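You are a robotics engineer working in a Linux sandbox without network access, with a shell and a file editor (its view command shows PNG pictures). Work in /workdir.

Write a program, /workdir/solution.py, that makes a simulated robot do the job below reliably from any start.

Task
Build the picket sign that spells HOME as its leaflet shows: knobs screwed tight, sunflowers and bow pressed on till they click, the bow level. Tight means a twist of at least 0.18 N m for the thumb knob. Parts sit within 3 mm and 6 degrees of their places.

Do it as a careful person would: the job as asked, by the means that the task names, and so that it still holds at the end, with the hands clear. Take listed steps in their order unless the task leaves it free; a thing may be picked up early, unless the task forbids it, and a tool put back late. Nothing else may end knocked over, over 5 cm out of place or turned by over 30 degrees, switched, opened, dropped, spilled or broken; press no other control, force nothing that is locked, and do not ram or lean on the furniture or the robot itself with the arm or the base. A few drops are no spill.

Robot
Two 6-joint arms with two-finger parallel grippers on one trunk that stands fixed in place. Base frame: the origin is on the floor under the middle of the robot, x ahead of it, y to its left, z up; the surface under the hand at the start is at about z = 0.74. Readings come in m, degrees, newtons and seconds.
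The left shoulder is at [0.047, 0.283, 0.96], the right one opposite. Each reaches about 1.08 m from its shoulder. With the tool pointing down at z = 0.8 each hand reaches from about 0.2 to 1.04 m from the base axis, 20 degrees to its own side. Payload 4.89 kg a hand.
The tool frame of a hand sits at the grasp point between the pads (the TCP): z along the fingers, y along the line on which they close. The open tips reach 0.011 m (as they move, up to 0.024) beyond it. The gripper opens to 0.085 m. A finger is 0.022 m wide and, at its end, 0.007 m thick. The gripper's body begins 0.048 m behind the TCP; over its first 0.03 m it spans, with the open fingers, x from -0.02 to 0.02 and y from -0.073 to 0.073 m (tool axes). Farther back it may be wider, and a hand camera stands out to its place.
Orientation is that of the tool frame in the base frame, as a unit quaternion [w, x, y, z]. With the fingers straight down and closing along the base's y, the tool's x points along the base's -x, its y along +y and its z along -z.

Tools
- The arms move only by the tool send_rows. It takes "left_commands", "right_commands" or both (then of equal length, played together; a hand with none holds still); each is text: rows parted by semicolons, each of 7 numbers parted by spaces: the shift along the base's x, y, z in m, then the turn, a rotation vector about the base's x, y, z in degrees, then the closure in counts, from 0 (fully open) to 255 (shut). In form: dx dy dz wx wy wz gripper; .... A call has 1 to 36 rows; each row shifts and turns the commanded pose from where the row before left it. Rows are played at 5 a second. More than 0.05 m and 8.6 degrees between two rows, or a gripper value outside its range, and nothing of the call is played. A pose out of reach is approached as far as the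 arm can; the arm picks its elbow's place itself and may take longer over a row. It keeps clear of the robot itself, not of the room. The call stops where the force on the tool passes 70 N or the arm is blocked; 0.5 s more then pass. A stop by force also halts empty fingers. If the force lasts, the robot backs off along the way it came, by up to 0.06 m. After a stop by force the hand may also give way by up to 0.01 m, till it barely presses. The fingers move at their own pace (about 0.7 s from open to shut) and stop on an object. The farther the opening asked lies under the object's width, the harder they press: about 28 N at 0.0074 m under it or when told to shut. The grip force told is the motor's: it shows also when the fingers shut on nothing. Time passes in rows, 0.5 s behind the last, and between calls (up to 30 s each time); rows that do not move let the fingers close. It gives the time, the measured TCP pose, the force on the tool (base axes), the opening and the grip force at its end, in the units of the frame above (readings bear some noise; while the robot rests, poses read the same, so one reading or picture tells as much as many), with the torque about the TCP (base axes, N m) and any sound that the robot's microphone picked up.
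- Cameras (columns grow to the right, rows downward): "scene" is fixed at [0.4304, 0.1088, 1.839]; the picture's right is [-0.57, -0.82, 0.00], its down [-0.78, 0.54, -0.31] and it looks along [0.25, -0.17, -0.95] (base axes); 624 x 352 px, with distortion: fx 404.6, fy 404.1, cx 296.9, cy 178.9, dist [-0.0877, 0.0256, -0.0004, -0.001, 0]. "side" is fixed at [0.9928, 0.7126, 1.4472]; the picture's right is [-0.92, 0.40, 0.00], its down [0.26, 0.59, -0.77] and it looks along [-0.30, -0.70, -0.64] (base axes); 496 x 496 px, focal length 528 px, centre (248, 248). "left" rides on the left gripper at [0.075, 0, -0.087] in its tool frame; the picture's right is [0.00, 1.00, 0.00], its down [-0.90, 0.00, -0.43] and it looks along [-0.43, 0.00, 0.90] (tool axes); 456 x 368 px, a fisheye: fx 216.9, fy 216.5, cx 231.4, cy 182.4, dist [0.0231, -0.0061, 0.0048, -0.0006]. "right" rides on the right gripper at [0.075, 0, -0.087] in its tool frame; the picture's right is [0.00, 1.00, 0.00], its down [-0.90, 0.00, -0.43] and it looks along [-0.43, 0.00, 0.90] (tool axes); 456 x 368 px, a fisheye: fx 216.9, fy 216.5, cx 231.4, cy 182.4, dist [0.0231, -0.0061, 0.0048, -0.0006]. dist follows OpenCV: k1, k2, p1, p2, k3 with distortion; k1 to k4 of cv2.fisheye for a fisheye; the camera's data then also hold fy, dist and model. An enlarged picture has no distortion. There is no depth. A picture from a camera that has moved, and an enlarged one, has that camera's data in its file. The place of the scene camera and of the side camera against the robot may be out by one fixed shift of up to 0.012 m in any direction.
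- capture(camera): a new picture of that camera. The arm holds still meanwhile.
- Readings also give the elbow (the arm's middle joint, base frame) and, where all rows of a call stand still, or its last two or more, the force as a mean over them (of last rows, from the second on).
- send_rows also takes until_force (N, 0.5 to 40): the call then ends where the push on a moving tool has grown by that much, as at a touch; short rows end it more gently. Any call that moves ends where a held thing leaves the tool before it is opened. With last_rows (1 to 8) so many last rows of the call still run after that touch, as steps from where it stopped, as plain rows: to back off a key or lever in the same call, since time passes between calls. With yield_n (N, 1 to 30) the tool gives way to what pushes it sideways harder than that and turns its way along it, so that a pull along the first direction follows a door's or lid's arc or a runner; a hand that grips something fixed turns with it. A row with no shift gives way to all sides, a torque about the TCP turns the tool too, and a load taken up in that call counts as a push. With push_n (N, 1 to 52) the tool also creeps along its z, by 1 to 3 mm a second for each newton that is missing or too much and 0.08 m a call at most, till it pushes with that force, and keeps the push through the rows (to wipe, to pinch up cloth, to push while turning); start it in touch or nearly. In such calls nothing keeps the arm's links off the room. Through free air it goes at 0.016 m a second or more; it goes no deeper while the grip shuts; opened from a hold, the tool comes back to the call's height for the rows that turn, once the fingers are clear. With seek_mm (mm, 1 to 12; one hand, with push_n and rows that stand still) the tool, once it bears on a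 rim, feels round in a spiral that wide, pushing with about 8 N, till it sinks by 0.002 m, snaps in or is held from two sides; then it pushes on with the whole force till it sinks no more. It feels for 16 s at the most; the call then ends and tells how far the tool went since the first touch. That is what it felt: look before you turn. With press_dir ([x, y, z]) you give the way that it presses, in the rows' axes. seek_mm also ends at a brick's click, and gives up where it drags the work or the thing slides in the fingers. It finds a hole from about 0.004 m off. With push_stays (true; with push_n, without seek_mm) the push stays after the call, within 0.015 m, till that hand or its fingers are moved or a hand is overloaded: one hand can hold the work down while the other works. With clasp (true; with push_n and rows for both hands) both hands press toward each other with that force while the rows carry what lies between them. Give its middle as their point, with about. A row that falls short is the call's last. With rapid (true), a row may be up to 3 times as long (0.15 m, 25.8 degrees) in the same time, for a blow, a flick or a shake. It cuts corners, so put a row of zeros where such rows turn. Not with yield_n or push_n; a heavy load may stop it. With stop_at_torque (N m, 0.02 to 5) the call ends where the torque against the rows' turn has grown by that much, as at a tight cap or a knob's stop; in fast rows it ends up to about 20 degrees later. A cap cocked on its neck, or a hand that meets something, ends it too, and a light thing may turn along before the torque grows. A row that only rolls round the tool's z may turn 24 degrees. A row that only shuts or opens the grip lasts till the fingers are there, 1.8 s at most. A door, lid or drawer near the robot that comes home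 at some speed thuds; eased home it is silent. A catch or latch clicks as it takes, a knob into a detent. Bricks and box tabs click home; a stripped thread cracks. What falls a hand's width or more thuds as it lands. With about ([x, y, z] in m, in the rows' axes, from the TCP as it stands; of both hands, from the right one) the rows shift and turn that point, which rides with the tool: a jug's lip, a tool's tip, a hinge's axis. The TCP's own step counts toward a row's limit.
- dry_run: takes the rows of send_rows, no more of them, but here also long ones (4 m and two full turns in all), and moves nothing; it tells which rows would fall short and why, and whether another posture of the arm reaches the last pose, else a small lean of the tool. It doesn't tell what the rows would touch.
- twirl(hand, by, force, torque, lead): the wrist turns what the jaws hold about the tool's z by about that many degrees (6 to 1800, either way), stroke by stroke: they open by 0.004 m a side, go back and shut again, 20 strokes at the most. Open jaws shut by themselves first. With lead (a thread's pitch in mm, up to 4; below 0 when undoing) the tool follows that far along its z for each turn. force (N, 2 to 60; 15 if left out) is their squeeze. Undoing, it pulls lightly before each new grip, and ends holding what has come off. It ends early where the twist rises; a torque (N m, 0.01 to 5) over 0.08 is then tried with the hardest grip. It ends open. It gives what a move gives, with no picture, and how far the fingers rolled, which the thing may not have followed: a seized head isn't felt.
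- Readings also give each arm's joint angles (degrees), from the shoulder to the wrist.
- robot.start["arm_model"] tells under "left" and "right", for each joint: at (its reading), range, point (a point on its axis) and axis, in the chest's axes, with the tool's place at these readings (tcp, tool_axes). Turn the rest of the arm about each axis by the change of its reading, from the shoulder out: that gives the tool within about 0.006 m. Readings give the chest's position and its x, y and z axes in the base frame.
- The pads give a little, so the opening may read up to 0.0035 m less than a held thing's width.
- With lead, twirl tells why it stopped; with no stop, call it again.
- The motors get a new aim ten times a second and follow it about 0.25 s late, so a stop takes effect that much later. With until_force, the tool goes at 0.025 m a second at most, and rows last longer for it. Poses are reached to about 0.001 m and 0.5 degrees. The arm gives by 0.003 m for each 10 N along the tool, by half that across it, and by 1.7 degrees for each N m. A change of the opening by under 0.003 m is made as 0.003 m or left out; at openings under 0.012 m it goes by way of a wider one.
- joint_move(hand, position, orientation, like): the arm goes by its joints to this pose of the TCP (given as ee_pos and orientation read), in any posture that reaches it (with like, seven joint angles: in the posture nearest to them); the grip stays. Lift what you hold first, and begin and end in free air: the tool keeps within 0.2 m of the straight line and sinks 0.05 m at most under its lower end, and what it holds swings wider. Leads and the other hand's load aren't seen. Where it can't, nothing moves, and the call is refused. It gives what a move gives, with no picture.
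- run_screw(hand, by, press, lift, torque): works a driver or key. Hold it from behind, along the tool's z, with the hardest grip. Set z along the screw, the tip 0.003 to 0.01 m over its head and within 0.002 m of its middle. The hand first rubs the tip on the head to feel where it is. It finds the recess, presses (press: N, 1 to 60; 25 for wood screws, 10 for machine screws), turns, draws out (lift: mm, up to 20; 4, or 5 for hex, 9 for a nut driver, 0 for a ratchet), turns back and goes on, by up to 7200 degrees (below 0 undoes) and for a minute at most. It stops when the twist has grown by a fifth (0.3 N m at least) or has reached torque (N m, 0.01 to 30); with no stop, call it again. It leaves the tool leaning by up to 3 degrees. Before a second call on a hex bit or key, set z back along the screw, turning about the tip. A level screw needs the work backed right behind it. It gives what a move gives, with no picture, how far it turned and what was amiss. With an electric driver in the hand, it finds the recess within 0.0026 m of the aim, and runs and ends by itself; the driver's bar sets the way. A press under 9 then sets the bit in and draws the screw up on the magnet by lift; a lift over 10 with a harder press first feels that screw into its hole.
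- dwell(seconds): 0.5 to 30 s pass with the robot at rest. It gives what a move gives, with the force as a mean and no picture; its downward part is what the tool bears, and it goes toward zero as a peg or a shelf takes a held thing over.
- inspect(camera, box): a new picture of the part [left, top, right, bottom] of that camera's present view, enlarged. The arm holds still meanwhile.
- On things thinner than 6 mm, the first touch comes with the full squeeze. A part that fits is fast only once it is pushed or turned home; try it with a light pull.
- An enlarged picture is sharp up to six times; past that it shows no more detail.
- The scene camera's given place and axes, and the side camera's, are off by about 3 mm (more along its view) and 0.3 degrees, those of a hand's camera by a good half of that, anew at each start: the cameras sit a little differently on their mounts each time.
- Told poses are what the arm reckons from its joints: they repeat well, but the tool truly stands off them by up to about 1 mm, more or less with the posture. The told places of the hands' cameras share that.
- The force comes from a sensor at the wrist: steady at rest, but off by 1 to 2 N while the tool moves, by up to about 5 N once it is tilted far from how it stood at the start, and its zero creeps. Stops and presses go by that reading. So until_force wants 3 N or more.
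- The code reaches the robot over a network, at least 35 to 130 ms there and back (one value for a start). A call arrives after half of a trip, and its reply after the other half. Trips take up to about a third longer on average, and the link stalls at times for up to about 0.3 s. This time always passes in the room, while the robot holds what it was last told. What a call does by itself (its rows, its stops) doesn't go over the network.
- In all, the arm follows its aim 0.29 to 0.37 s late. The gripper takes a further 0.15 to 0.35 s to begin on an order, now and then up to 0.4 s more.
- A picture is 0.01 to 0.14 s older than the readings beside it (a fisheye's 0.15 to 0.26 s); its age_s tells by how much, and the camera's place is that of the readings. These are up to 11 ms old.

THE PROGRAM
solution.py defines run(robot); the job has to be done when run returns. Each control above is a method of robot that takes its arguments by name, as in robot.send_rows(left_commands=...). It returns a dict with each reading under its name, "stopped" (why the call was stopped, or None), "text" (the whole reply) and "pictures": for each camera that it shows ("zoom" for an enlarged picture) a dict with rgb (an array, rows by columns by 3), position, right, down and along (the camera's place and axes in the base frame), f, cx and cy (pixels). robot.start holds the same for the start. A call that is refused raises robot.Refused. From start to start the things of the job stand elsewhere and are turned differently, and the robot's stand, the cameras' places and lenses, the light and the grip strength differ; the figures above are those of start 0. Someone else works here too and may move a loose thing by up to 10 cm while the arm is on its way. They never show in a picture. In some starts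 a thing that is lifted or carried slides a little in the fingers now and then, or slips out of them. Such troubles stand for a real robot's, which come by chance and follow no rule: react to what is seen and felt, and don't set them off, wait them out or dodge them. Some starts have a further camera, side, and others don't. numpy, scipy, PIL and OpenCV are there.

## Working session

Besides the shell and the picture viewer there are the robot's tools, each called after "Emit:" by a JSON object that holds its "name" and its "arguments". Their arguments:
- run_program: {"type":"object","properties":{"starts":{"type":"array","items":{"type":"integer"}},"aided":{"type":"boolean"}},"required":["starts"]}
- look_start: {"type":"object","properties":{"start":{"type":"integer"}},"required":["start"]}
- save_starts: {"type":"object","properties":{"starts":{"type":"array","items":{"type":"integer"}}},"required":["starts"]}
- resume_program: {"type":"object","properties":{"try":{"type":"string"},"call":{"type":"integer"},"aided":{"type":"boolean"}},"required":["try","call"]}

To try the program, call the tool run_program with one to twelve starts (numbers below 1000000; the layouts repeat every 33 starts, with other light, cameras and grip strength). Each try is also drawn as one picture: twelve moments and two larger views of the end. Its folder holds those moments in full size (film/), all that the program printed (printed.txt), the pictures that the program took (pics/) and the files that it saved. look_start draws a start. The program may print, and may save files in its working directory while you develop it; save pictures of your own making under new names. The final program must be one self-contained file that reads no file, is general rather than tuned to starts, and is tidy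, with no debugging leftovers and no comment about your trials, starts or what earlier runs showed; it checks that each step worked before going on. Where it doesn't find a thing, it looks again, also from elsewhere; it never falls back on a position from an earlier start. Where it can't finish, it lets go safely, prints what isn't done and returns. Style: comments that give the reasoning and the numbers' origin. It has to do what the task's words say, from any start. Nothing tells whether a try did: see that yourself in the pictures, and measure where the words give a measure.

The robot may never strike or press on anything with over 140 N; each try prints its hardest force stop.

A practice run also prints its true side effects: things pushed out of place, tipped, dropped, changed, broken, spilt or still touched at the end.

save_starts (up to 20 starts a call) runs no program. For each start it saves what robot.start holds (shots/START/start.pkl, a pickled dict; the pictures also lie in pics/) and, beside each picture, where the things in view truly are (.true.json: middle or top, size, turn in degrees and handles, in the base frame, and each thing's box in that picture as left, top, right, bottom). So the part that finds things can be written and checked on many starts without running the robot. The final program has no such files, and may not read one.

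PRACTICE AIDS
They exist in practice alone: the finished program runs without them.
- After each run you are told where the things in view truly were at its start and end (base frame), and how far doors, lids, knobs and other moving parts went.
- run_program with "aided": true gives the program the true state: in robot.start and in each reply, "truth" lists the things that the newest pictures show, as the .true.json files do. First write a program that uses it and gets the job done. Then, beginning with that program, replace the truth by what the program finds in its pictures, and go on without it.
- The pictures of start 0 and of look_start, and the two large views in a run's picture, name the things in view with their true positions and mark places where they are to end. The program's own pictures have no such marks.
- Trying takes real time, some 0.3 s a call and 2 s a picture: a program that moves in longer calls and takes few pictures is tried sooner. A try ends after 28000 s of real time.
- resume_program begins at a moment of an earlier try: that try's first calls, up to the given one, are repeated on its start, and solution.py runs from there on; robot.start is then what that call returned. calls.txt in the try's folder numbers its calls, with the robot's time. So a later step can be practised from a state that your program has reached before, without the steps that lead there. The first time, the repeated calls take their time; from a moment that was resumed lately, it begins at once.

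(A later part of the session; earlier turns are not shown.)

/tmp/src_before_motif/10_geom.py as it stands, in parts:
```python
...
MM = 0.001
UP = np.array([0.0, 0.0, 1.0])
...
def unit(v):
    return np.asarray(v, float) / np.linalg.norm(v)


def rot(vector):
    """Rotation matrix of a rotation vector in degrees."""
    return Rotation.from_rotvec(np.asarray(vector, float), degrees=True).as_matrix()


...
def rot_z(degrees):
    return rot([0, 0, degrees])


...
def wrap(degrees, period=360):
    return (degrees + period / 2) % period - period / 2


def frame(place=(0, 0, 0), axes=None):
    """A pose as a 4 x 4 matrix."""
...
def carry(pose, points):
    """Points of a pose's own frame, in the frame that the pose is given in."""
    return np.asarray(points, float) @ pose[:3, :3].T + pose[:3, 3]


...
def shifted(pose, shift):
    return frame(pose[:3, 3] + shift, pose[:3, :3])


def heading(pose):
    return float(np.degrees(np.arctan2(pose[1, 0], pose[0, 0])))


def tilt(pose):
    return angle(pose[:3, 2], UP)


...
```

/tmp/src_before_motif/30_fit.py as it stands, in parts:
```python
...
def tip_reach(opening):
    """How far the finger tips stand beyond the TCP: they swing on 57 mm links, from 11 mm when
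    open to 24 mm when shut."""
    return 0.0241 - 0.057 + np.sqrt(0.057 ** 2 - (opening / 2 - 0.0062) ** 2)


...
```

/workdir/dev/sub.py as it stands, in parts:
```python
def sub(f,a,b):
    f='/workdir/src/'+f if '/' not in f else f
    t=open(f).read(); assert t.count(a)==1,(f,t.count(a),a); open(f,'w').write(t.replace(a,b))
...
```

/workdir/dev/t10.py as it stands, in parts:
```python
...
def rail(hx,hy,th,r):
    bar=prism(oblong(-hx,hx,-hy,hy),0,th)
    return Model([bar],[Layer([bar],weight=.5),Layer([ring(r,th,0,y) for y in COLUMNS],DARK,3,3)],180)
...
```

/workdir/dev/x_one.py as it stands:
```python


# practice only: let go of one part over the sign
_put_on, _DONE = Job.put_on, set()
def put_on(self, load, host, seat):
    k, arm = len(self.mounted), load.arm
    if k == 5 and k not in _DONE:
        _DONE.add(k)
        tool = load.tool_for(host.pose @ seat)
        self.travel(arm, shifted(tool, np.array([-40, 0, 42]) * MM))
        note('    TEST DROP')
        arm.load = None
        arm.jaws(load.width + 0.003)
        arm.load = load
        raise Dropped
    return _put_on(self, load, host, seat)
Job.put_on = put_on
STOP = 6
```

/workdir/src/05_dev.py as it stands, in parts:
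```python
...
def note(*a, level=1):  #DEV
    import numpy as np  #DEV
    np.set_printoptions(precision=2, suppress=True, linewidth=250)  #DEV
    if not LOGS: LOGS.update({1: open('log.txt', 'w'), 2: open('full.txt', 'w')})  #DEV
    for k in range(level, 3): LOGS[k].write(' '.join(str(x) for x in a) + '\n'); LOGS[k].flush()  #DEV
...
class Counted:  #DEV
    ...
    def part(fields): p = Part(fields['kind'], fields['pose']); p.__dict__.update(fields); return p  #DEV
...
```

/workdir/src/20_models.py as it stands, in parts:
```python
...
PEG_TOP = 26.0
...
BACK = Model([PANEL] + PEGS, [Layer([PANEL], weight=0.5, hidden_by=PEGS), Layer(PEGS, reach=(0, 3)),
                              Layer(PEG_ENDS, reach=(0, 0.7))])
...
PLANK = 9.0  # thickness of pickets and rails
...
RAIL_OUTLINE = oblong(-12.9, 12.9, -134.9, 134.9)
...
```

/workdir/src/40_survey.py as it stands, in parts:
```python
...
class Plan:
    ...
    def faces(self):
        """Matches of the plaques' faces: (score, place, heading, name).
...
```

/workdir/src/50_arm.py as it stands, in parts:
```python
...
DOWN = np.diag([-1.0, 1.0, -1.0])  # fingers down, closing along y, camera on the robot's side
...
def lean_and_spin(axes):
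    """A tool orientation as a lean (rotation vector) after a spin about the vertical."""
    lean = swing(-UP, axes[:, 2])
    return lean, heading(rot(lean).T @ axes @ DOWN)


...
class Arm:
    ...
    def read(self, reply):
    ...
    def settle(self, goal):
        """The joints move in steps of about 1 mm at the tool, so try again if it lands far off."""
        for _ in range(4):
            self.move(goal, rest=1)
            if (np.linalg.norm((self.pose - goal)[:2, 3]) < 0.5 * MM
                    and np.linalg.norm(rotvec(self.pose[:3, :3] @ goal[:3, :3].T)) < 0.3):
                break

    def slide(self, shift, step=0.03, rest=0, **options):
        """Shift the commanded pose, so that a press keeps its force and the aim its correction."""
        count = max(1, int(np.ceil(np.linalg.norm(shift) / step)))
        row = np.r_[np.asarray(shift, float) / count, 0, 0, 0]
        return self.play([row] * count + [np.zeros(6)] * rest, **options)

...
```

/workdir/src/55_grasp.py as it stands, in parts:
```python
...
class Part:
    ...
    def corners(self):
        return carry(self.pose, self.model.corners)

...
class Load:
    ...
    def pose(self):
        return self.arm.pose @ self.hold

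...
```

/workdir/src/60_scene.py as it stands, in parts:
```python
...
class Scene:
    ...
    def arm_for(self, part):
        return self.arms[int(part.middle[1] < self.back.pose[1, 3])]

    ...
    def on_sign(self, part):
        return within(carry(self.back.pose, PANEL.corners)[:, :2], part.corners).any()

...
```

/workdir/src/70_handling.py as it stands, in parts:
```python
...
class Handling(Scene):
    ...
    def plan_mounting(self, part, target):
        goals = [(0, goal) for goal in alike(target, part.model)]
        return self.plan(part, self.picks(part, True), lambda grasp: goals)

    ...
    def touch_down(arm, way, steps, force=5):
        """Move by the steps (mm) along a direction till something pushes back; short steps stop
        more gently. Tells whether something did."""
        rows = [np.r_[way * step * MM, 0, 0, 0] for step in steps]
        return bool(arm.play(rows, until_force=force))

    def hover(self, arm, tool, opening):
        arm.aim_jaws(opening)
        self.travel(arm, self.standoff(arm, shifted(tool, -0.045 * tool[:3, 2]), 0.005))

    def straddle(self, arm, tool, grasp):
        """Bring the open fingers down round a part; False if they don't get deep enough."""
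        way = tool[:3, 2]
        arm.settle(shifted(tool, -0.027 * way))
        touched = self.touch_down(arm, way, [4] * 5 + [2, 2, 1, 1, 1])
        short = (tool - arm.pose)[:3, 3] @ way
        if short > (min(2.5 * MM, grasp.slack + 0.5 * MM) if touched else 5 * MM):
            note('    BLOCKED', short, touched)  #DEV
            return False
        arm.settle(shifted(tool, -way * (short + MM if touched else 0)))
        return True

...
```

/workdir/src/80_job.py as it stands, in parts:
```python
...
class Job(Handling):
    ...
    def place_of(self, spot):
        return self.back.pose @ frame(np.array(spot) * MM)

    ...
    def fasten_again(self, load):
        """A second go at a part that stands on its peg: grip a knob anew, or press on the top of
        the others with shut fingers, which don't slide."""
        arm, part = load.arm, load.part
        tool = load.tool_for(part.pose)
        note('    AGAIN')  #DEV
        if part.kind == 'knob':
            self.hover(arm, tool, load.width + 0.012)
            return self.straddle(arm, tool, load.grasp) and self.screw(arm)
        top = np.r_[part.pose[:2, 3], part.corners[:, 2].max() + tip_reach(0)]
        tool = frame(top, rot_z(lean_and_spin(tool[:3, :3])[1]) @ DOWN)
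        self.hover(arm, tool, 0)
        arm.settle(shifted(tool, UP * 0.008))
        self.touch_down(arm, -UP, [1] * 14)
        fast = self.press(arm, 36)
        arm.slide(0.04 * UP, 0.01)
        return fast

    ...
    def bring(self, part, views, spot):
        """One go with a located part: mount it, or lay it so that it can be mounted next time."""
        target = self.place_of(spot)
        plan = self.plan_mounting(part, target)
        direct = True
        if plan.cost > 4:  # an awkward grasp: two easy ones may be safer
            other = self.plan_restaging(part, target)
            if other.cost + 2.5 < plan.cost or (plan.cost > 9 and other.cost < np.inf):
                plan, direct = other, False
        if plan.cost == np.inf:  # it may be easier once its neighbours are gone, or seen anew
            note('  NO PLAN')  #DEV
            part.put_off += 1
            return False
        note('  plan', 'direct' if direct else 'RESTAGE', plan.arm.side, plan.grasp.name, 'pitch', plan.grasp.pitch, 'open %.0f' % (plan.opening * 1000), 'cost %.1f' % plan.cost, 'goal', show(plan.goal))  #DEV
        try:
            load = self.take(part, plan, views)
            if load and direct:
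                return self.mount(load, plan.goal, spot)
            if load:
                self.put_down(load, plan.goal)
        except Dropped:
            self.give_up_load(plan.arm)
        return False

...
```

View /workdir/dev/t.png

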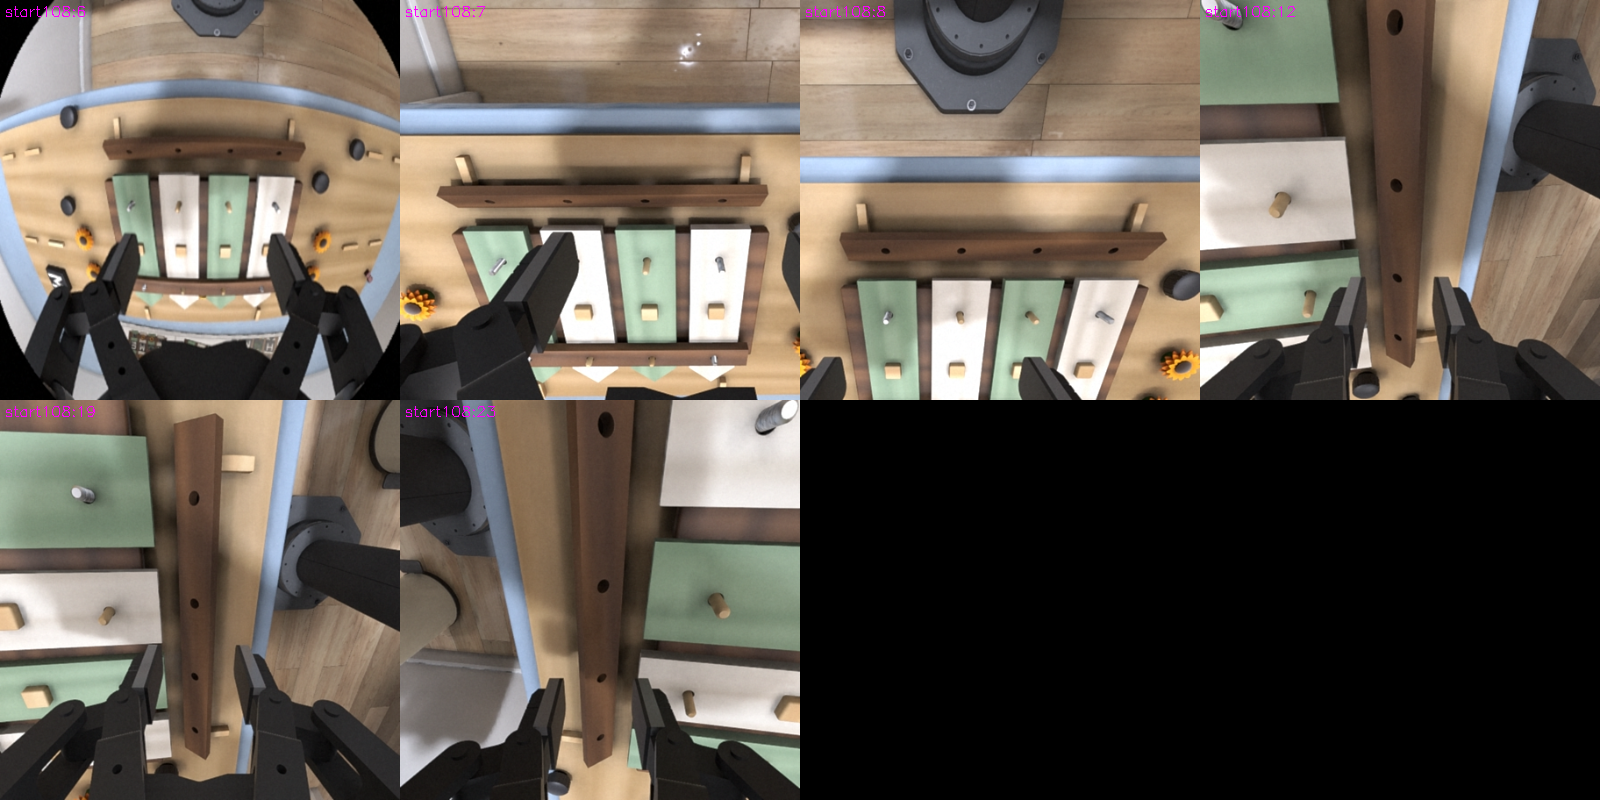

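```bash
cd /workdir && cat src/20_models.py; grep -n "def gripper_solids" -A32 src/*.py | cut -d- -f3- ; grep -n "def tip_reach" -A8 src/*.py | cut -d- -f3-; cat src/50_arm.py
```

```text
# ---------------------------------------------------------------- the kit
# Sizes are in mm, measured in close-up pictures of the parts. Each part's frame has its origin in
# the middle of its underside, z out of the sign's face and x toward the sign's top (the ring).

BRIGHT, DARK = np.ones(3) / 3 ** 0.5, -np.ones(3) / 3 ** 0.5


class Layer:
    """Shapes of one colour: solids (their joint silhouette counts) or flat outlines.

    shade is the colour step from outside to inside, or None where it has to be learnt from the
    picture. reach gives the search widths (mm) at which the layer is of use: small details need a
    narrow search, and rough outlines would spoil one.
    """

    def __init__(self, shapes, shade=None, reach=(0, 99), weight=1.0, hidden_by=()):
        self.shapes, self.shade, self.reach = shapes, shade, np.array(reach) * MM
        self.weight, self.hidden_by = weight, hidden_by


class Model:
    """A part: its body, the layers by which it is seen, and the turn after which it repeats."""

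    def __init__(self, solids, layers, period=360):
        self.solids, self.layers, self.period = solids, layers, period
        self.corners = np.vstack([solid.corners for solid in solids])
        self.middle = (self.corners.min(0) + self.corners.max(0)) / 2
        self.radius = np.linalg.norm(self.corners - self.middle, axis=1).max()

    def at(self, pose):
        return [(solid, pose) for solid in self.solids]


ROUND = 0  # the period of a part that looks the same at every turn

# The back's origin lies on its face. The outer columns are threaded studs, the inner ones pegs.
ROWS = (-62.0, 62.0)
COLUMNS = (99.0, 33.0, -33.0, -99.0)
PEG_TOP = 26.0
PEGS = [turned([(2.95, 0), (2.95, PEG_TOP - 1.4), (1.9, PEG_TOP)], x, y, 16)
        for x in ROWS for y in COLUMNS]
PEG_ENDS = [ring(1.95, PEG_TOP, x, y, 16) for x in ROWS for y in COLUMNS]
PANEL = prism(oblong(-84.7, 84.7, -144.5, 144.5), -14, 0)
BACK = Model([PANEL] + PEGS, [Layer([PANEL], weight=0.5, hidden_by=PEGS), Layer(PEGS, reach=(0, 3)),
                              Layer(PEG_ENDS, reach=(0, 0.7))])
HANGER = ring(11.5, -7, 98)

PLANK = 9.0  # thickness of pickets and rails
BOSS_TOP = 16.0
PICKET_OUTLINE = [(-94.8, -25.9), (91.9, -25.9), (117.9, 0), (91.9, 25.9), (-94.8, 25.9)]
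SLAT = prism(PICKET_OUTLINE, 0, PLANK)
BOSS = prism(oblong(-7.8, 7.8, -7.8, 7.8), PLANK, BOSS_TOP - 0.6)
PICKET = Model([SLAT, BOSS], [Layer([SLAT], weight=0.5), Layer([BOSS], reach=(0, 2)),
                              Layer([ring(3.4, PLANK, x) for x in ROWS], DARK, (0, 3), 3)])

RAIL_OUTLINE = oblong(-12.9, 12.9, -134.9, 134.9)
BAR = prism(RAIL_OUTLINE, 0, PLANK)
RAIL = Model([BAR], [Layer([BAR], weight=0.5),
                     Layer([ring(3.4, PLANK, 0, y) for y in COLUMNS], DARK, (0, 3), 3)], 180)

KNOB_SOLIDS = [turned([(9, 3), (13.6, 5.1), (13.6, 15.9), (9.7, 17.9)]), turned([(9, 0), (9, 3)])]
KNOB = Model(KNOB_SOLIDS, [Layer(KNOB_SOLIDS)], ROUND)

# The petals' jagged rim only gives the sunflower's rough place; its dark heart gives the exact one.
PETALS = turned([(15.5, 13), (16.5, 17.6)])
HEART = turned([(8.45, 17), (5.9, 19.9), (2, 21)])
STALK = turned([(9.2, 0), (9.2, 12)])
SUNFLOWER = Model([turned([(9.2, 11), (18.5, 15), (17, 19)]), HEART, STALK], [
    Layer([PETALS], reach=(2, 99), weight=0.3),
    Layer([HEART], reach=(0, 4), hidden_by=[turned([(17, 12), (17, 15)])]),
    Layer([STALK], reach=(0, 2), hidden_by=[turned([(19, 11), (19, 19)])])], ROUND)

PLATE_OUTLINE = oblong(-27.85, 27.85, -24.85, 24.85)
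PLATE = prism(PLATE_OUTLINE, 0, 14)
LETTERS = {
    'H': [(21, 17), (21, 10), (3.5, 10), (3.5, -10), (21, -10), (21, -17), (-21, -17), (-21, -10),
          (-3.5, -10), (-3.5, 10), (-21, 10), (-21, 17)],
    'M': [(21, 17), (21, 10), (2.5, 0), (21, -10), (21, -17), (-21, -17), (-21, -10), (7, -10),
          (-11, 0), (7, 10), (-21, 10), (-21, 17)],
    'E': [(21, 17), (21, -14), (14, -14), (14, 10), (3.5, 10), (3.5, -9.5), (-3.5, -9.5),
          (-3.5, 10), (-14, 10), (-14, -14), (-21, -14), (-21, 17)],
}
POST_X, POST_SHOULDER, POST_TOP = 18.0, 25.7, 32.0
GARLAND = turned([(23, 14), (23, 20), (19, 24)], -1)
POST = [turned([(5.95, POST_SHOULDER - 0.8), (5.95, POST_SHOULDER)], POST_X),
        turned([(2.85, POST_SHOULDER), (2.85, 30.5), (2.1, POST_TOP)], POST_X, count=16)]
WREATH = Model([PLATE, GARLAND] + POST,
               [Layer([PLATE], hidden_by=[GARLAND] + POST), Layer(POST, reach=(0, 2), weight=2)])
GARLAND_ARC = ring(1, 0)[2:-1, :2] / MM  # from above it is a ring with a gap where the post stands
GARLAND_FACE = np.vstack([22 * GARLAND_ARC, 10 * GARLAND_ARC[::-1]]) - (1, 0)
BARE_PLAQUE = Model([PLATE], [Layer([PLATE])], 180)


def letter_plaque(letter):
    face = Layer([outline(LETTERS[letter], 16.2)], BRIGHT, (0, 2))
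    return Model([PLATE, prism(oblong(-21, 21, -17, 17), 14, 16)], [Layer([PLATE]), face],
                 180 if letter == 'H' else 360)


LOBE = [(2.8, 5), (7.4, 16.7), (7.3, 19.7), (5.9, 21.8), (3.6, 22.9)]
BOW_SOLIDS = [turned([(5.7, 0), (5.7, 11.7)])] + [
    prism([(flip * x, side * y) for x, y in LOBE for flip in (1, -1)], 0, 10.4) for side in (1, -1)]
BOW = Model(BOW_SOLIDS, [Layer(BOW_SOLIDS)], 180)

# The mouth of the hole under a knob, a sunflower or the bow, in a frame turned upside down.
BORE = Model([STALK], [Layer([ring(3.2, 0)], DARK)])

MODELS = {'back': BACK, 'white picket': PICKET, 'green picket': PICKET, 'rail': RAIL, 'knob': KNOB,
          'sunflower': SUNFLOWER, 'plaque': BARE_PLAQUE, 'wreath': WREATH, 'bow': BOW,
          **{letter: letter_plaque(letter) for letter in LETTERS}}
src/30_fit.py:11:def gripper_solids(opening):
    """Pads, finger links and body in the tool frame."""
    y, tip = opening / 2 / MM, tip_reach(opening) / MM
    solids = [prism(oblong(-38, 38, -38, 38), -75, -130), prism(oblong(-20, 20, -38, 38), -48, -80)]
    for side in (1, -1):
        solids.append(prism(oblong(-11, 11, side * y, side * (y + 7)), tip - 38, tip))
        links = [(9, y + 7, tip - 5), (9, y + 14, tip - 8), (13, y + 2, tip - 38),
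                 (14, y + 22, tip - 36), (14, y / 2 + 54, tip - 50), (20, y + 2, tip - 46),
                 (20, 8, -60), (20, 70, -65)]
        solids.append(Solid([np.array([s * a, side * b, c]) * MM
                             for a, b, c in links for s in (1, -1)]))
    return solids


class View:
    """A hand camera's picture with the camera's pose (x right, y down, z along).

    That pose is reckoned from the tool's, so that what is seen and where the hand goes agree.
    """

    def __init__(self, picture, tool, mount, opening):
        self.tool, self.camera = tool, tool @ mount
        self.focal = np.array([picture['f'], picture.get('fy', picture['f'])], float)
        self.centre = np.array([picture['cx'], picture['cy']], float) - 0.5  # told from the corner
        self.fisheye = picture['dist'] if picture.get('model') == 'fisheye' else None
        self.rgb = np.asarray(picture['rgb'], np.float32)
        self.gripper = [(solid, self.tool) for solid in gripper_solids(opening)]
        self.blurred = {}

    @property
    def eye(self):
        return self.camera[:3, 3]

src/30_fit.py:5:def tip_reach(opening):
    """How far the finger tips stand beyond the TCP: they swing on 57 mm links, from 11 mm when
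    open to 24 mm when shut."""
    return 0.0241 - 0.057 + np.sqrt(0.057 ** 2 - (opening / 2 - 0.0062) ** 2)


def gripper_solids(opening):
    """Pads, finger links and body in the tool frame."""
    y, tip = opening / 2 / MM, tip_reach(opening) / MM


# ---------------------------------------------------------------- one arm with its camera

DOWN = np.diag([-1.0, 1.0, -1.0])  # fingers down, closing along y, camera on the robot's side
FULL_OPENING = 0.085
LEFT_THE_TOOL = 'left the tool'  # the robot's words for a thing that has slipped out
LINK_ROOM = 0.07  # the wrist's housing stands about 0.06 m out from the forearm's line
STRAIGHT = 0.9945  # the arm's stretch with the elbow still bent by 12 degrees

# stretch: 1 for a straight arm; bearing: the first joint's turn; twist: the last one's; out and
# low: how far to its side and how far down the forearm's end reaches.
Posture = collections.namedtuple('Posture', 'stretch bearing twist out low')


class Dropped(Exception):
    """The carried part has left the jaws."""


def lean_and_spin(axes):
    """A tool orientation as a lean (rotation vector) after a spin about the vertical."""
    lean = swing(-UP, axes[:, 2])
    return lean, heading(rot(lean).T @ axes @ DOWN)


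def rows_through(poses):
    return [np.r_[b[:3, 3] - a[:3, 3], rotvec(b[:3, :3] @ a[:3, :3].T)]
            for a, b in zip(poses, poses[1:])]


class Arm:
    def __init__(self, robot, side):
        self.robot, self.side, self.sense = robot, side, 1 if side == 'left' else -1
        self.load, self.heard = None, ''
        start = robot.start
        self.read(start)
        self.closure = 0
        self.tint, self.level = None, 0  # the board's colour, and its brightness in a whole picture
        self.lens = start['pictures'][side]
        model = start['arm_model'][side]
        chest = frame(start['chest position'], np.array(start['chest axes']).T)
        self.base = carry(chest, model['point'][0])
        axes = np.array([self.lens[name] for name in ('right', 'down', 'along')], float).T
        self.mount = inverse(self.pose) @ frame(self.lens['position'],
                                                Rotation.from_matrix(axes).as_matrix())
        # Till the room has been seen, no link goes farther out than the shoulder already stands.
        self.bound = self.sense * self.base[1] + LINK_ROOM

    def read(self, reply):
        w, x, y, z = reply[self.side + '_orientation']
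        axes = Rotation.from_quat([x, y, z, w]).as_matrix()
        self.pose = frame(reply[self.side + '_ee_pos'], axes)
        self.force = np.array(reply.get(self.side + '_mean force', reply[self.side + '_ft_force']))
        self.heard += str(reply.get('heard') or '')
        self.torque = np.array(reply[self.side + '_ft_torque'])  #DEV
        self.opening = reply[self.side + '_width']
        self.reply = reply
        note('   ', self.side[0], reply['time_s'], (self.pose[:3, 3] * 1000).round(1), 'f', self.force.round(1), 'tq', self.torque, 'w', self.opening, extras(reply) or '', level=2)  #DEV
        return reply

    def posture(self, pose):
        """The arm's shape with the tool at a pose.

        From the arm's model: 0.242 m from the wrist to the TCP, wrist links of 0.1 and 0.134 m,
        and 0.817 m of upper arm and forearm.
        """
        wrist = pose[:3, 3] - 0.242 * pose[:3, 2] - self.base
        aside = np.arcsin(min(1.0, 0.134 / np.hypot(*wrist[:2])))
        bearing = np.arctan2(wrist[1], wrist[0]) + self.sense * aside
        across = np.array([-np.sin(bearing), np.cos(bearing), 0.0])
        link = unit(np.cross(pose[:3, 2], across))
        span = wrist - 0.1 * link
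        span -= across * (span @ across)
        return Posture(stretch=np.linalg.norm(span) / 0.817, bearing=np.degrees(bearing),
                       twist=np.degrees(np.arctan2(-link @ pose[:3, 1], -link @ pose[:3, 0])),
                       out=self.sense * (self.base + span)[1] + LINK_ROOM,
                       low=(self.base + span)[2] - LINK_ROOM)

    def reaches(self, pose, planning=True):
        """Within reach, with the wrist off its stops at 175 degrees and the forearm off the wall
        and the kit. A plan leaves a little to spare for the corrections that follow."""
        arm, used = self.posture(pose), not planning
        return (0.25 < arm.stretch < STRAIGHT + 0.004 * used and abs(arm.twist) < 168 + 6 * used
                and arm.out <= self.bound + 0.003 * used and arm.low > TABLE_Z + 0.07 - 0.01 * used)

    def nearest(self, pose):
        """The pose, drawn in from the end of the arm's reach and from the wall as far as needed."""
        for _ in range(200):
            arm = self.posture(pose)
            if arm.stretch > STRAIGHT:
                pose = shifted(pose, -0.003 * rot_z(arm.bearing)[:, 0])
            elif arm.out > self.bound:
                pose = shifted(pose, [0, -0.003 * self.sense, 0])
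            else:
                break
        return pose

    def path(self, start, goal, step=0.045):
        """Poses on the straight way, spinning the way round that the wrist's stops allow."""
        ends = []
        for pose in (start, goal):
            lean, spin = lean_and_spin(pose[:3, :3])
            arm = self.posture(pose)
            spin += 360 * round((arm.twist + arm.bearing - spin) / 360)
            ends.append(np.r_[pose[:3, 3], lean, spin])
        change = ends[1] - ends[0]
        turn = np.linalg.norm(change[3:6]) + abs(change[6])
        count = int(np.ceil(max(np.linalg.norm(change[:3]) / step, turn / 8.2, 1e-6)))
        stations = ends[0] + change * np.linspace(0, 1, count + 1)[:, None]
        return [frame(s[:3], rot(s[3:6]) @ rot_z(s[6]) @ DOWN) for s in stations]

    def commands(self, rows):
        """Rows of six numbers with the present closure, as the robot takes them."""
        return {self.side + '_commands': '; '.join(
            ' '.join(f'{value:.5f}' for value in row) + f' {self.closure}' for row in rows)}

    def play(self, rows, **options):
        """Send rows; returns why they stopped, if so."""
        for first in range(0, len(rows), 36):
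            self.read(self.robot.send_rows(**self.commands(rows[first:first + 36]), **options))
            stopped = self.reply['stopped'] or ''
            if 'out of reach' in self.reply['text']: note('    FELL SHORT', [l for l in self.reply['text'].split('\n') if 'out of reach' in l])  #DEV
            # Jaws that have shut by 5 mm more are empty, even before the robot says so.
            if self.load and (LEFT_THE_TOOL in stopped or self.opening < self.load.width - 0.005):
                raise Dropped
            if stopped:
                return stopped
        return ''

    def move(self, *goals, step=0.045, rest=2, **options):
        """Go through poses; the still rows at the end let the arm and its pictures catch up."""
        rows = [row for start, goal in zip((self.pose,) + goals, goals)
                for row in rows_through(self.path(start, goal, step))]
        return self.play(rows + [np.zeros(6)] * rest, **options)

    def strides(self, *goals):
        """The same way in long rows, for a dry run."""
        legs = [self.path(start, goal, 1) for start, goal in zip((self.pose,) + goals, goals)]
        return [row for leg in legs for row in rows_through(leg[:-1:7] + leg[-1:])]

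    def settle(self, goal):
        """The joints move in steps of about 1 mm at the tool, so try again if it lands far off."""
        for _ in range(4):
            self.move(goal, rest=1)
            if (np.linalg.norm((self.pose - goal)[:2, 3]) < 0.5 * MM
                    and np.linalg.norm(rotvec(self.pose[:3, :3] @ goal[:3, :3].T)) < 0.3):
                break

    def slide(self, shift, step=0.03, rest=0, **options):
        """Shift the commanded pose, so that a press keeps its force and the aim its correction."""
        count = max(1, int(np.ceil(np.linalg.norm(shift) / step)))
        row = np.r_[np.asarray(shift, float) / count, 0, 0, 0]
        return self.play([row] * count + [np.zeros(6)] * rest, **options)

    def wait(self, rows, **options):
        return self.play([np.zeros(6)] * rows, **options)

    def aim_jaws(self, opening):
        self.closure = int(np.clip(round(255 * (1 - opening / FULL_OPENING)), 0, 255))

    def jaws(self, opening):
        self.aim_jaws(opening)
        self.wait(2)

    def picture(self, points=None):
        """A whole picture, or an enlarged one that takes in the points (six times at most)."""
        if points is None:
            shot = self.robot.capture(camera=self.side)['pictures'][self.side]
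        else:
            whole = View(self.lens, self.pose, self.mount, self.opening)
            size = np.array(whole.rgb.shape[1::-1])
            # Beyond 150 px from the middle an undistorted picture would get too coarse.
            pixels = np.clip(whole.project(points), whole.centre - 150, whole.centre + 150)
            middle = (pixels.min(0) + pixels.max(0)) / 2
            half = max(np.ptp(pixels, axis=0).max() / 2, size[0] / 14)
            box = np.r_[np.maximum(middle - half, 0), np.minimum(middle + half, size - 1)]
            reply = self.robot.inspect(camera=self.side, box=[int(value) for value in box])
            shot = reply['pictures']['zoom']
        view = View(shot, self.pose, self.mount, self.opening)
        self.tint = self.tint or board_tint(view)
        if points is None:
            view.paint, self.level = paint(view, self.tint, 0)
        else:  # with no board in view, a dark part may pass for it; shade takes a quarter at most
            view.paint = paint(view, self.tint, 0.75 * self.level)[0]
        if self.load:
            self.load.part.pose = self.load.pose
        view.load = self.load.part.bodies if self.load else []
        keep(self, shot, view)  #DEV
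        return view
```

```bash
cd /workdir && for f in runs/0{1,2}*/log.txt; do awk -v f=$f '/^STEP/{s=$3} /TEST DROP/{t=1} /located/{if(p){print "    ->", $0; p=0} last=$0} /DROPPED/{ if(!t && s=="rail"){print f, "\n   ", last, "\n", $0; p=1}; t=0}' $f; done | cut -c1-150; grep -A12 "TEST DROP \[-38" runs/028_start110/log.txt | cut -c1-170
```

```text
runs/014_start10/log.txt 
      located rail [850.3 -15.  757.1] tilt 0.0 head 0.05 share 0.55 views 72 
     DROPPED at [850.5 -14.  787.7] tilt 0.4 head 0.07 364.5
runs/015_start15/log.txt 
      located rail [900.1 -14.4 757. ] tilt 0.1 head -0.01 share 0.53 views 84  
     DROPPED at [900.2 -15.  787.3] tilt 0.3 head 0.12 427.1
    ->   located rail [899.1 -14.7 757.1] tilt 0.1 head 0.34 share 0.51 views 90 
runs/015_start15/log.txt 
      located rail [597.2 -14.7 757. ] tilt 0.1 head 0.02 share 0.41 views 102  
     DROPPED at [597.4 -14.4 781. ] tilt 0.1 head -0.11 520.1
    ->   located rail [598.  -14.6 757.2] tilt 0.1 head -0.02 share 0.39 views 108 
runs/015_start4/log.txt 
      located rail [850.5  35.  756.7] tilt 0.1 head 0.28 share 0.47 views 66  
     DROPPED at [850.7  35.  786.8] tilt 0.1 head 0.14 337.0
    ->   located rail [850.7  34.7 757.3] tilt 0.2 head 0.64 share 0.55 views 72 
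runs/017_start4/log.txt 
      located rail [850.1  34.9 757.5] tilt 0.1 head 0.28 share 0.47 views 66  
     DROPPED at [851.   35.  785.5] tilt 0.3 head 0.13 343.8
    ->   located rail [851.9  34.9 757.1] tilt 0.1 head 0.25 share 0.51 views 72 
runs/019_start17/log.txt 
      located rail [547.6 -15.5 757. ] tilt 0.1 head -0.18 share 0.39 views 92  
     DROPPED at [547.8 -15.  782. ] tilt 0.3 head -0.48 444.6
    ->   located rail [547.2 -15.  756.9] tilt 0.1 head -0.22 share 0.35 views 98 
runs/024_start37/log.txt 
      located rail [850.2  35.4 757.5] tilt 0.2 head -0.14 share 0.47 views 78  
     DROPPED at [849.6  35.5 787.9] tilt 0.1 head -0.08 385.4
    ->   located rail [843.1  35.7 757.6] tilt 0.2 head -0.06 share 0.59 views 84 
runs/025_start49/log.txt 
      located rail [547.1  35.4 757.3] tilt 0.1 head -0.14 share 0.31 views 78  
     DROPPED at [626.3  35.7 801. ] tilt 0.4 head -0.70 376.2
    ->   located rail [625.1  33.  771.7] tilt 0.2 head -0.35 share 0.47 views 87 
runs/026_start67/log.txt 
      located rail [796.9  21.1 757.1] tilt 0.1 head 0.07 share 0.56 views 85  
     DROPPED at [796.4  22.1 786.9] tilt 0.5 head 0.18 428.8
    ->   located rail [799.1  21.6 757.1] tilt 0.1 head 0.16 share 0.52 views 91 
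    TEST DROP [-38.62   1.49  42.  ]
    DROPPED at [638.6 -66.6 813.9] tilt 0.4 head -0.07 766.9
    refind [(0.86, [-21.0, -0.0], 2.0, 'rail')]
      flat 0.16 [620.9 -67.  753.8] tilt 0.2 head 0.41 free 0.17 [620.8 -67.  753.8] tilt 0.5 head 0.40
      shows 139 covered 0.87 share 0.31
      shows 140 covered 0.92 share 0.20
  located rail [620.9 -67.  753.8] tilt 0.2 head 0.41 share 0.16 views 138 NOT THERE
  MISS 1
    refind [(0.84, [-3.0, -0.0], 2.0, 'rail')]
      flat 0.16 [620.7 -66.9 753.5] tilt 0.1 head 0.21 free 0.16 [620.6 -66.9 753.2] tilt 0.6 head 0.23
      shows 142 covered 0.85 share 0.22
      shows 143 covered 1.00 share 0.24
  located rail [620.7 -66.9 753.5] tilt 0.1 head 0.21 share 0.16 views 141 
```

```bash
cd /workdir && diff /tmp/src_before_motif/55_grasp.py src/55_grasp.py; cat dev/sub.py; sed -n 40,142p src/10_geom.py
```

```text
30a31,34
>     @property
>     def overturned(self):
>         return tilt(self.pose) > 75
> 
41,43c45,49
< # middle the 22 mm pads may take a small part.
< Faces = collections.namedtuple('Faces', 'spins width middle tips offsets pitch aside cost play',
<                                defaults=((0,), 0, (0, 0), 0, 0))
---
> # middle the 22 mm pads may take a small part; roll: how far off square they may meet the faces,
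> # just to move a part that lies rolled over (they then hold it by two opposite edges).
> Faces = collections.namedtuple('Faces',
>                                'spins width middle tips offsets pitch aside cost play roll',
>                                defaults=((0,), 0, (0, 0), 0, 0, 0))
66,67c72,73
<     'rail': Grip([Faces(ALONG_X, 26, 5, 2.2, (0, -15, 15, -66, 66), pitch=30, aside=(0, 40))],
<                  PEG_TOP - PLANK),
---
>     'rail': Grip([Faces(ALONG_X, 26, 5, 2.2, (0, -15, 15, -66, 66), pitch=30, aside=(0, 40),
>                         roll=30)], PEG_TOP - PLANK),
85,86c91,92
<     def __init__(self, faces, spin, pitch, offset, dodge):
<         self.name = spin, faces.width, offset, (dodge * 1000).round(1).tolist()  #DEV
---
>     def __init__(self, faces, spin, pitch, roll, offset, dodge):
>         self.name = spin, faces.width, roll, offset, (dodge * 1000).round(1).tolist()  #DEV
89,90c95,96
<         self.cost = abs(offset) / 30 + np.linalg.norm(dodge) / (2 * MM)
<         axes = rot_z(spin) @ rot([0, pitch, 0]) @ DOWN
---
>         self.cost = abs(offset) / 30 + abs(roll) / 10 + np.linalg.norm(dodge) / (2 * MM)
>         axes = rot_z(spin) @ rot([roll, 0, 0]) @ rot([0, pitch, 0]) @ DOWN
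94c100,101
<         self.tool = frame(self.centre + dodge - axes[:, 2] * (tip_reach(self.width) - depth), axes)
---
>         beyond = depth + self.width / 4 * np.sin(np.radians(abs(roll)))  # to get at the lower edge
>         self.tool = frame(self.centre + dodge - axes[:, 2] * (tip_reach(self.width) - beyond), axes)
101c108
<     up, small = part.pose[2, :3], part.kind in TUMBLING
---
>     up = part.pose[2, :3]
104a112,113
>         elif part.kind in TUMBLING:
>             pitches = range(-180, 180, 10)
106,107c115,117
<             pitches = range(-180, 180, 10) if small else range(-30, 31, 10)
<         for spin in faces.spins:
---
>             pitches = range(-180, 180, 15) if part.overturned else range(-30, 31, 10)
>         rolls = [0] if mounting or tilt(part.pose) < 10 else range(-faces.roll, faces.roll + 1, 15)
>         for spin, roll in itertools.product(faces.spins, rolls):
112c122
<                 yield Grasp(faces, spin, pitch, offset, dodge * MM)
---
>                 yield Grasp(faces, spin, pitch, roll, offset, dodge * MM)
def sub(f,a,b):
    f='/workdir/src/'+f if '/' not in f else f
    t=open(f).read(); assert t.count(a)==1,(f,t.count(a),a); open(f,'w').write(t.replace(a,b))
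def between(f,a,b,new):
    f='/workdir/src/'+f if '/' not in f else f
    t=open(f).read(); assert t.count(a)==1,(f,t.count(a),a); i=t.index(a); j=t.index(b,i+1) if b else len(t)
    open(f,'w').write(t[:i]+new+t[j:])
    return Rotation.from_matrix(matrix).as_rotvec(degrees=True)


def rot_z(degrees):
    return rot([0, 0, degrees])


def swing(a, b):
    """Rotation vector (degrees) of the shortest turn from direction a to direction b."""
    axis = np.cross(a, b)
    sine = np.linalg.norm(axis)
    if sine < 1e-9:
        return np.zeros(3) if np.dot(a, b) > 0 else 180 * unit(np.cross(a, [0.6, 0.8, 0.1]))
    return axis / sine * np.degrees(np.arctan2(sine, np.dot(a, b)))


def angle(a, b):
    return float(np.linalg.norm(swing(a, b)))


def wrap(degrees, period=360):
    return (degrees + period / 2) % period - period / 2


def frame(place=(0, 0, 0), axes=None):
    """A pose as a 4 x 4 matrix."""
    pose = np.eye(4)
    pose[:3, 3] = place
    if axes is not None:
        pose[:3, :3] = axes
    return pose


def inverse(pose):
    return frame(-pose[:3, :3].T @ pose[:3, 3], pose[:3, :3].T)


def carry(pose, points):
    """Points of a pose's own frame, in the frame that the pose is given in."""
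    return np.asarray(points, float) @ pose[:3, :3].T + pose[:3, 3]


def grid(xs, ys, z):
    """A level lattice of points, with x along the rows and y along the columns."""
    return np.stack(np.broadcast_arrays(xs[:, None], ys[None], z), -1)


def shifted(pose, shift):
    return frame(pose[:3, 3] + shift, pose[:3, :3])


def heading(pose):
    return float(np.degrees(np.arctan2(pose[1, 0], pose[0, 0])))


def tilt(pose):
    return angle(pose[:3, 2], UP)


class Solid:
    """A convex body, given by its corners."""

    def __init__(self, corners):
        self.corners = np.asarray(corners, float)
        self.planes = np.unique(ConvexHull(self.corners).equations.round(7), axis=0)
        self.middle = self.corners.mean(0)
        self.radius = np.linalg.norm(self.corners - self.middle, axis=1).max()

    def crossed(self, eye, points, reach, margin):
        """Which sight lines eye + t (point - eye), 0 < t < reach, pass through the grown body."""
        slope = (points - eye) @ self.planes[:, :3].T
        start = self.planes[:, :3] @ eye + self.planes[:, 3] - margin
        cut = -start / np.where(np.abs(slope) < 1e-12, 1e-12, slope)
        enter = np.where(slope <= -1e-12, cut, 0).max(1)
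        leave = np.where(slope > -1e-12, cut, reach).min(1)
        return np.maximum(enter, 0) < np.minimum(leave, reach)

    def gap(self, points):
        """Distance of points from the body (a lower bound near corners; below 0 inside)."""
        return (points @ self.planes[:, :3].T + self.planes[:, 3]).max(1)


def ring(radius, z, x=0.0, y=0.0, count=28):
    """A level circle; like the three helpers below it takes millimetres and gives metres."""
    turn = np.arange(count) * 2 * np.pi / count
    return np.c_[x + radius * np.cos(turn), y + radius * np.sin(turn), np.full(count, z)] * MM


def outline(corners, z):
    return np.c_[np.asarray(corners, float), np.full(len(corners), z)] * MM


def prism(corners, bottom, top):
    return Solid(np.vstack([outline(corners, bottom), outline(corners, top)]))


def turned(profile, x=0.0, y=0.0, count=28):
    """A body of revolution from (radius, z) pairs."""
    return Solid(np.vstack([ring(radius, z, x, y, count) for radius, z in profile]))


def oblong(x0, x1, y0, y1):
    return [(x0, y0), (x1, y0), (x1, y1), (x0, y1)]
```

```bash
cd /workdir && cp -r src /tmp/src_before_rake && python3 - <<'EOF'
exec(open('/workdir/dev/sub.py').read())
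f='55_grasp.py'
sub(f,"""small part; roll: how far off square they may meet the faces,
# just to move a part that lies rolled over (they then hold it by two opposite edges).
Faces = collections.namedtuple('Faces',
                               'spins width middle tips offsets pitch aside cost play roll',
                               defaults=((0,), 0, (0, 0), 0, 0, 0))""","""small part.
Faces = collections.namedtuple('Faces', 'spins width middle tips offsets pitch aside cost play',
                               defaults=((0,), 0, (0, 0), 0, 0))""")
sub(f,"""pitch=30, aside=(0, 40),
                        roll=30)], PEG_TOP - PLANK),""","""pitch=30, aside=(0, 40))],
                 PEG_TOP - PLANK),""")
sub(f,"spin, pitch, roll, offset, dodge):\n        self.name = spin, faces.width, roll, offset","spin, pitch, offset, dodge):\n        self.name = spin, faces.width, offset")
sub(f," + abs(roll) / 10","")
sub(f,"rot([roll, 0, 0]) @ ","")
sub(f,"""        beyond = depth + self.width / 4 * np.sin(np.radians(abs(roll)))  # to get at the lower edge
""","")
sub(f,"- beyond), axes)","- depth), axes)")
sub(f,"""        rolls = [0] if mounting or tilt(part.pose) < 10 else range(-faces.roll, faces.roll + 1, 15)
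        for spin, roll in itertools.product(faces.spins, rolls):
""","""        for spin in faces.spins:
""")
sub(f,"pitch, roll, offset, dodge * MM","pitch, offset, dodge * MM")
f='70_handling.py'
sub(f,"""    def straddle(self, arm, tool, grasp):""",'''    def poke(self, arm, point, spin):
        """Set the tips of the shut fingers down on a point."""
        tool = frame(point + UP * tip_reach(0), rot_z(spin) @ DOWN)
        self.hover(arm, tool, 0)
        arm.settle(shifted(tool, UP * 0.008))
        self.touch_down(arm, -UP, [1] * 18)

    def tip_back(self, rail):
        """A rail that has rolled off the ends of its sticks may lie too near the sign for a finger
        to pass. So press its raised edge down and draw it back onto them."""
        arm, raised = self.arm_for(rail), np.sign(rail.pose[2, 0])
        note('    TIP BACK')  #DEV
        edge = carry(rail.pose, np.array([raised * RAIL_OUTLINE[1][0], 0, PLANK]) * MM)
        self.poke(arm, edge, wrap(heading(rail.pose), 180))
        note('    poked', arm.pose[:3, 3] * 1000, edge * 1000, arm.force)  #DEV
        arm.slide(raised * 0.015 * unit(rail.pose[:3, 0] * [1, 1, 0]), 0.002, push_n=4)
        note('    drawn', arm.pose[:3, 3] * 1000, arm.force, arm.reply['stopped'])  #DEV
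        arm.slide(0.04 * UP, 0.01)

    def straddle(self, arm, tool, grasp):''')
f='80_job.py'
sub(f,"""        top = np.r_[part.pose[:2, 3], part.corners[:, 2].max() + tip_reach(0)]
        tool = frame(top, rot_z(lean_and_spin(tool[:3, :3])[1]) @ DOWN)
        self.hover(arm, tool, 0)
        arm.settle(shifted(tool, UP * 0.008))
        self.touch_down(arm, -UP, [1] * 14)
""","""        top = np.r_[part.pose[:2, 3], part.corners[:, 2].max()]
        self.poke(arm, top, lean_and_spin(tool[:3, :3])[1])
""")
sub(f,"""        target = self.place_of(spot)
        plan = self.plan_mounting(part, target)
""","""        if part.kind == 'rail' and abs(part.pose[2, 0]) > 0.3 and not self.on_sign(part):
            self.tip_back(part)
            return False
        target = self.place_of(spot)
        plan = self.plan_mounting(part, target)
""")
EOF
diff /tmp/src_before_motif/55_grasp.py src/55_grasp.py; python3 build.py dev/x_one.py runs/028_start108/state_05.pkl
```

```text
30a31,34
>     @property
>     def overturned(self):
>         return tilt(self.pose) > 75
> 
101c105
<     up, small = part.pose[2, :3], part.kind in TUMBLING
---
>     up = part.pose[2, :3]
104a109,110
>         elif part.kind in TUMBLING:
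>             pitches = range(-180, 180, 10)
106c112
<             pitches = range(-180, 180, 10) if small else range(-30, 31, 10)
---
>             pitches = range(-180, 180, 15) if part.overturned else range(-30, 31, 10)
resume at call 349
2421 lines
```

Emit:
{"name": "resume_program", "arguments": {"try": "028_start108", "call": 349}}

```text
start 108: the program ran to its end; ended at 861 s after 209 calls; force stops 0; side effects: none; picture: runs/030_start108/film.png
truly, at the start (base frame, m): sign back middle [0.65, -0.065, 0.769], turned -90.0 degrees; white picket middle [0.596, 0.32, 0.765], turned -90.0 degrees; green picket middle [0.596, 0.235, 0.765], turned -90.0 degrees; white picket middle [0.596, -0.365, 0.765], turned -90.0 degrees; green picket middle [0.596, -0.45, 0.765], turned -90.0 degrees; cross rail middle [0.497, -0.065, 0.761], turned -90.0 degrees; cross rail middle [0.8, -0.065, 0.761], turned -90.0 degrees; letter h plaque middle [0.832, 0.229, 0.756], turned 156.0 degrees; wreath plaque middle [0.822, 0.32, 0.765], turned -117.0 degrees; letter m plaque middle [0.746, -0.399, 0.757], turned -2.0 degrees; letter e plaque middle [0.832, -0.349, 0.756], turned -57.0 degrees; thumb knob middle [0.503, 0.178, 0.758], turned 94.0 degrees; sunflower button middle [0.64, 0.145, 0.759], turned -90.0 degrees; thumb knob middle [0.551, 0.113, 0.758], turned -97.0 degrees; sunflower button middle [0.705, 0.145, 0.759], turned -90.0 degrees; thumb knob middle [0.471, -0.261, 0.758], turned 34.0 degrees
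truly, at the end (base frame, m): sign back middle [0.65, -0.065, 0.769], turned -90.0 degrees; white picket middle [0.649, 0.034, 0.771], turned -90.0 degrees; green picket middle [0.649, -0.032, 0.771], turned -90.0 degrees; white picket middle [0.649, -0.098, 0.771], turned -90.0 degrees; green picket middle [0.649, -0.164, 0.771], turned -90.0 degrees; cross rail middle [0.525, -0.065, 0.758], turned -90.0 degrees; cross rail middle [0.7, -0.065, 0.776], turned -90.0 degrees; letter h plaque middle [0.832, 0.229, 0.756], turned 156.0 degrees; wreath plaque middle [0.822, 0.32, 0.765], turned -117.0 degrees; letter m plaque middle [0.746, -0.399, 0.757], turned -2.0 degrees; letter e plaque middle [0.832, -0.349, 0.756], turned -57.0 degrees; thumb knob middle [0.503, 0.178, 0.758], turned 94.0 degrees; sunflower button middle [0.64, 0.145, 0.759], turned -90.0 degrees; thumb knob middle [0.551, 0.113, 0.758], turned -97.0 degrees; sunflower button middle [0.705, 0.145, 0.759], turned -90.0 degrees; thumb knob middle [0.471, -0.261, 0.758], turned 34.0 degrees
Stopped: the rail didn't go on
Not mounted: rail, knob, knob, knob, knob, sunflower, sunflower, sunflower, sunflower, H, wreath, M, E, bow
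```

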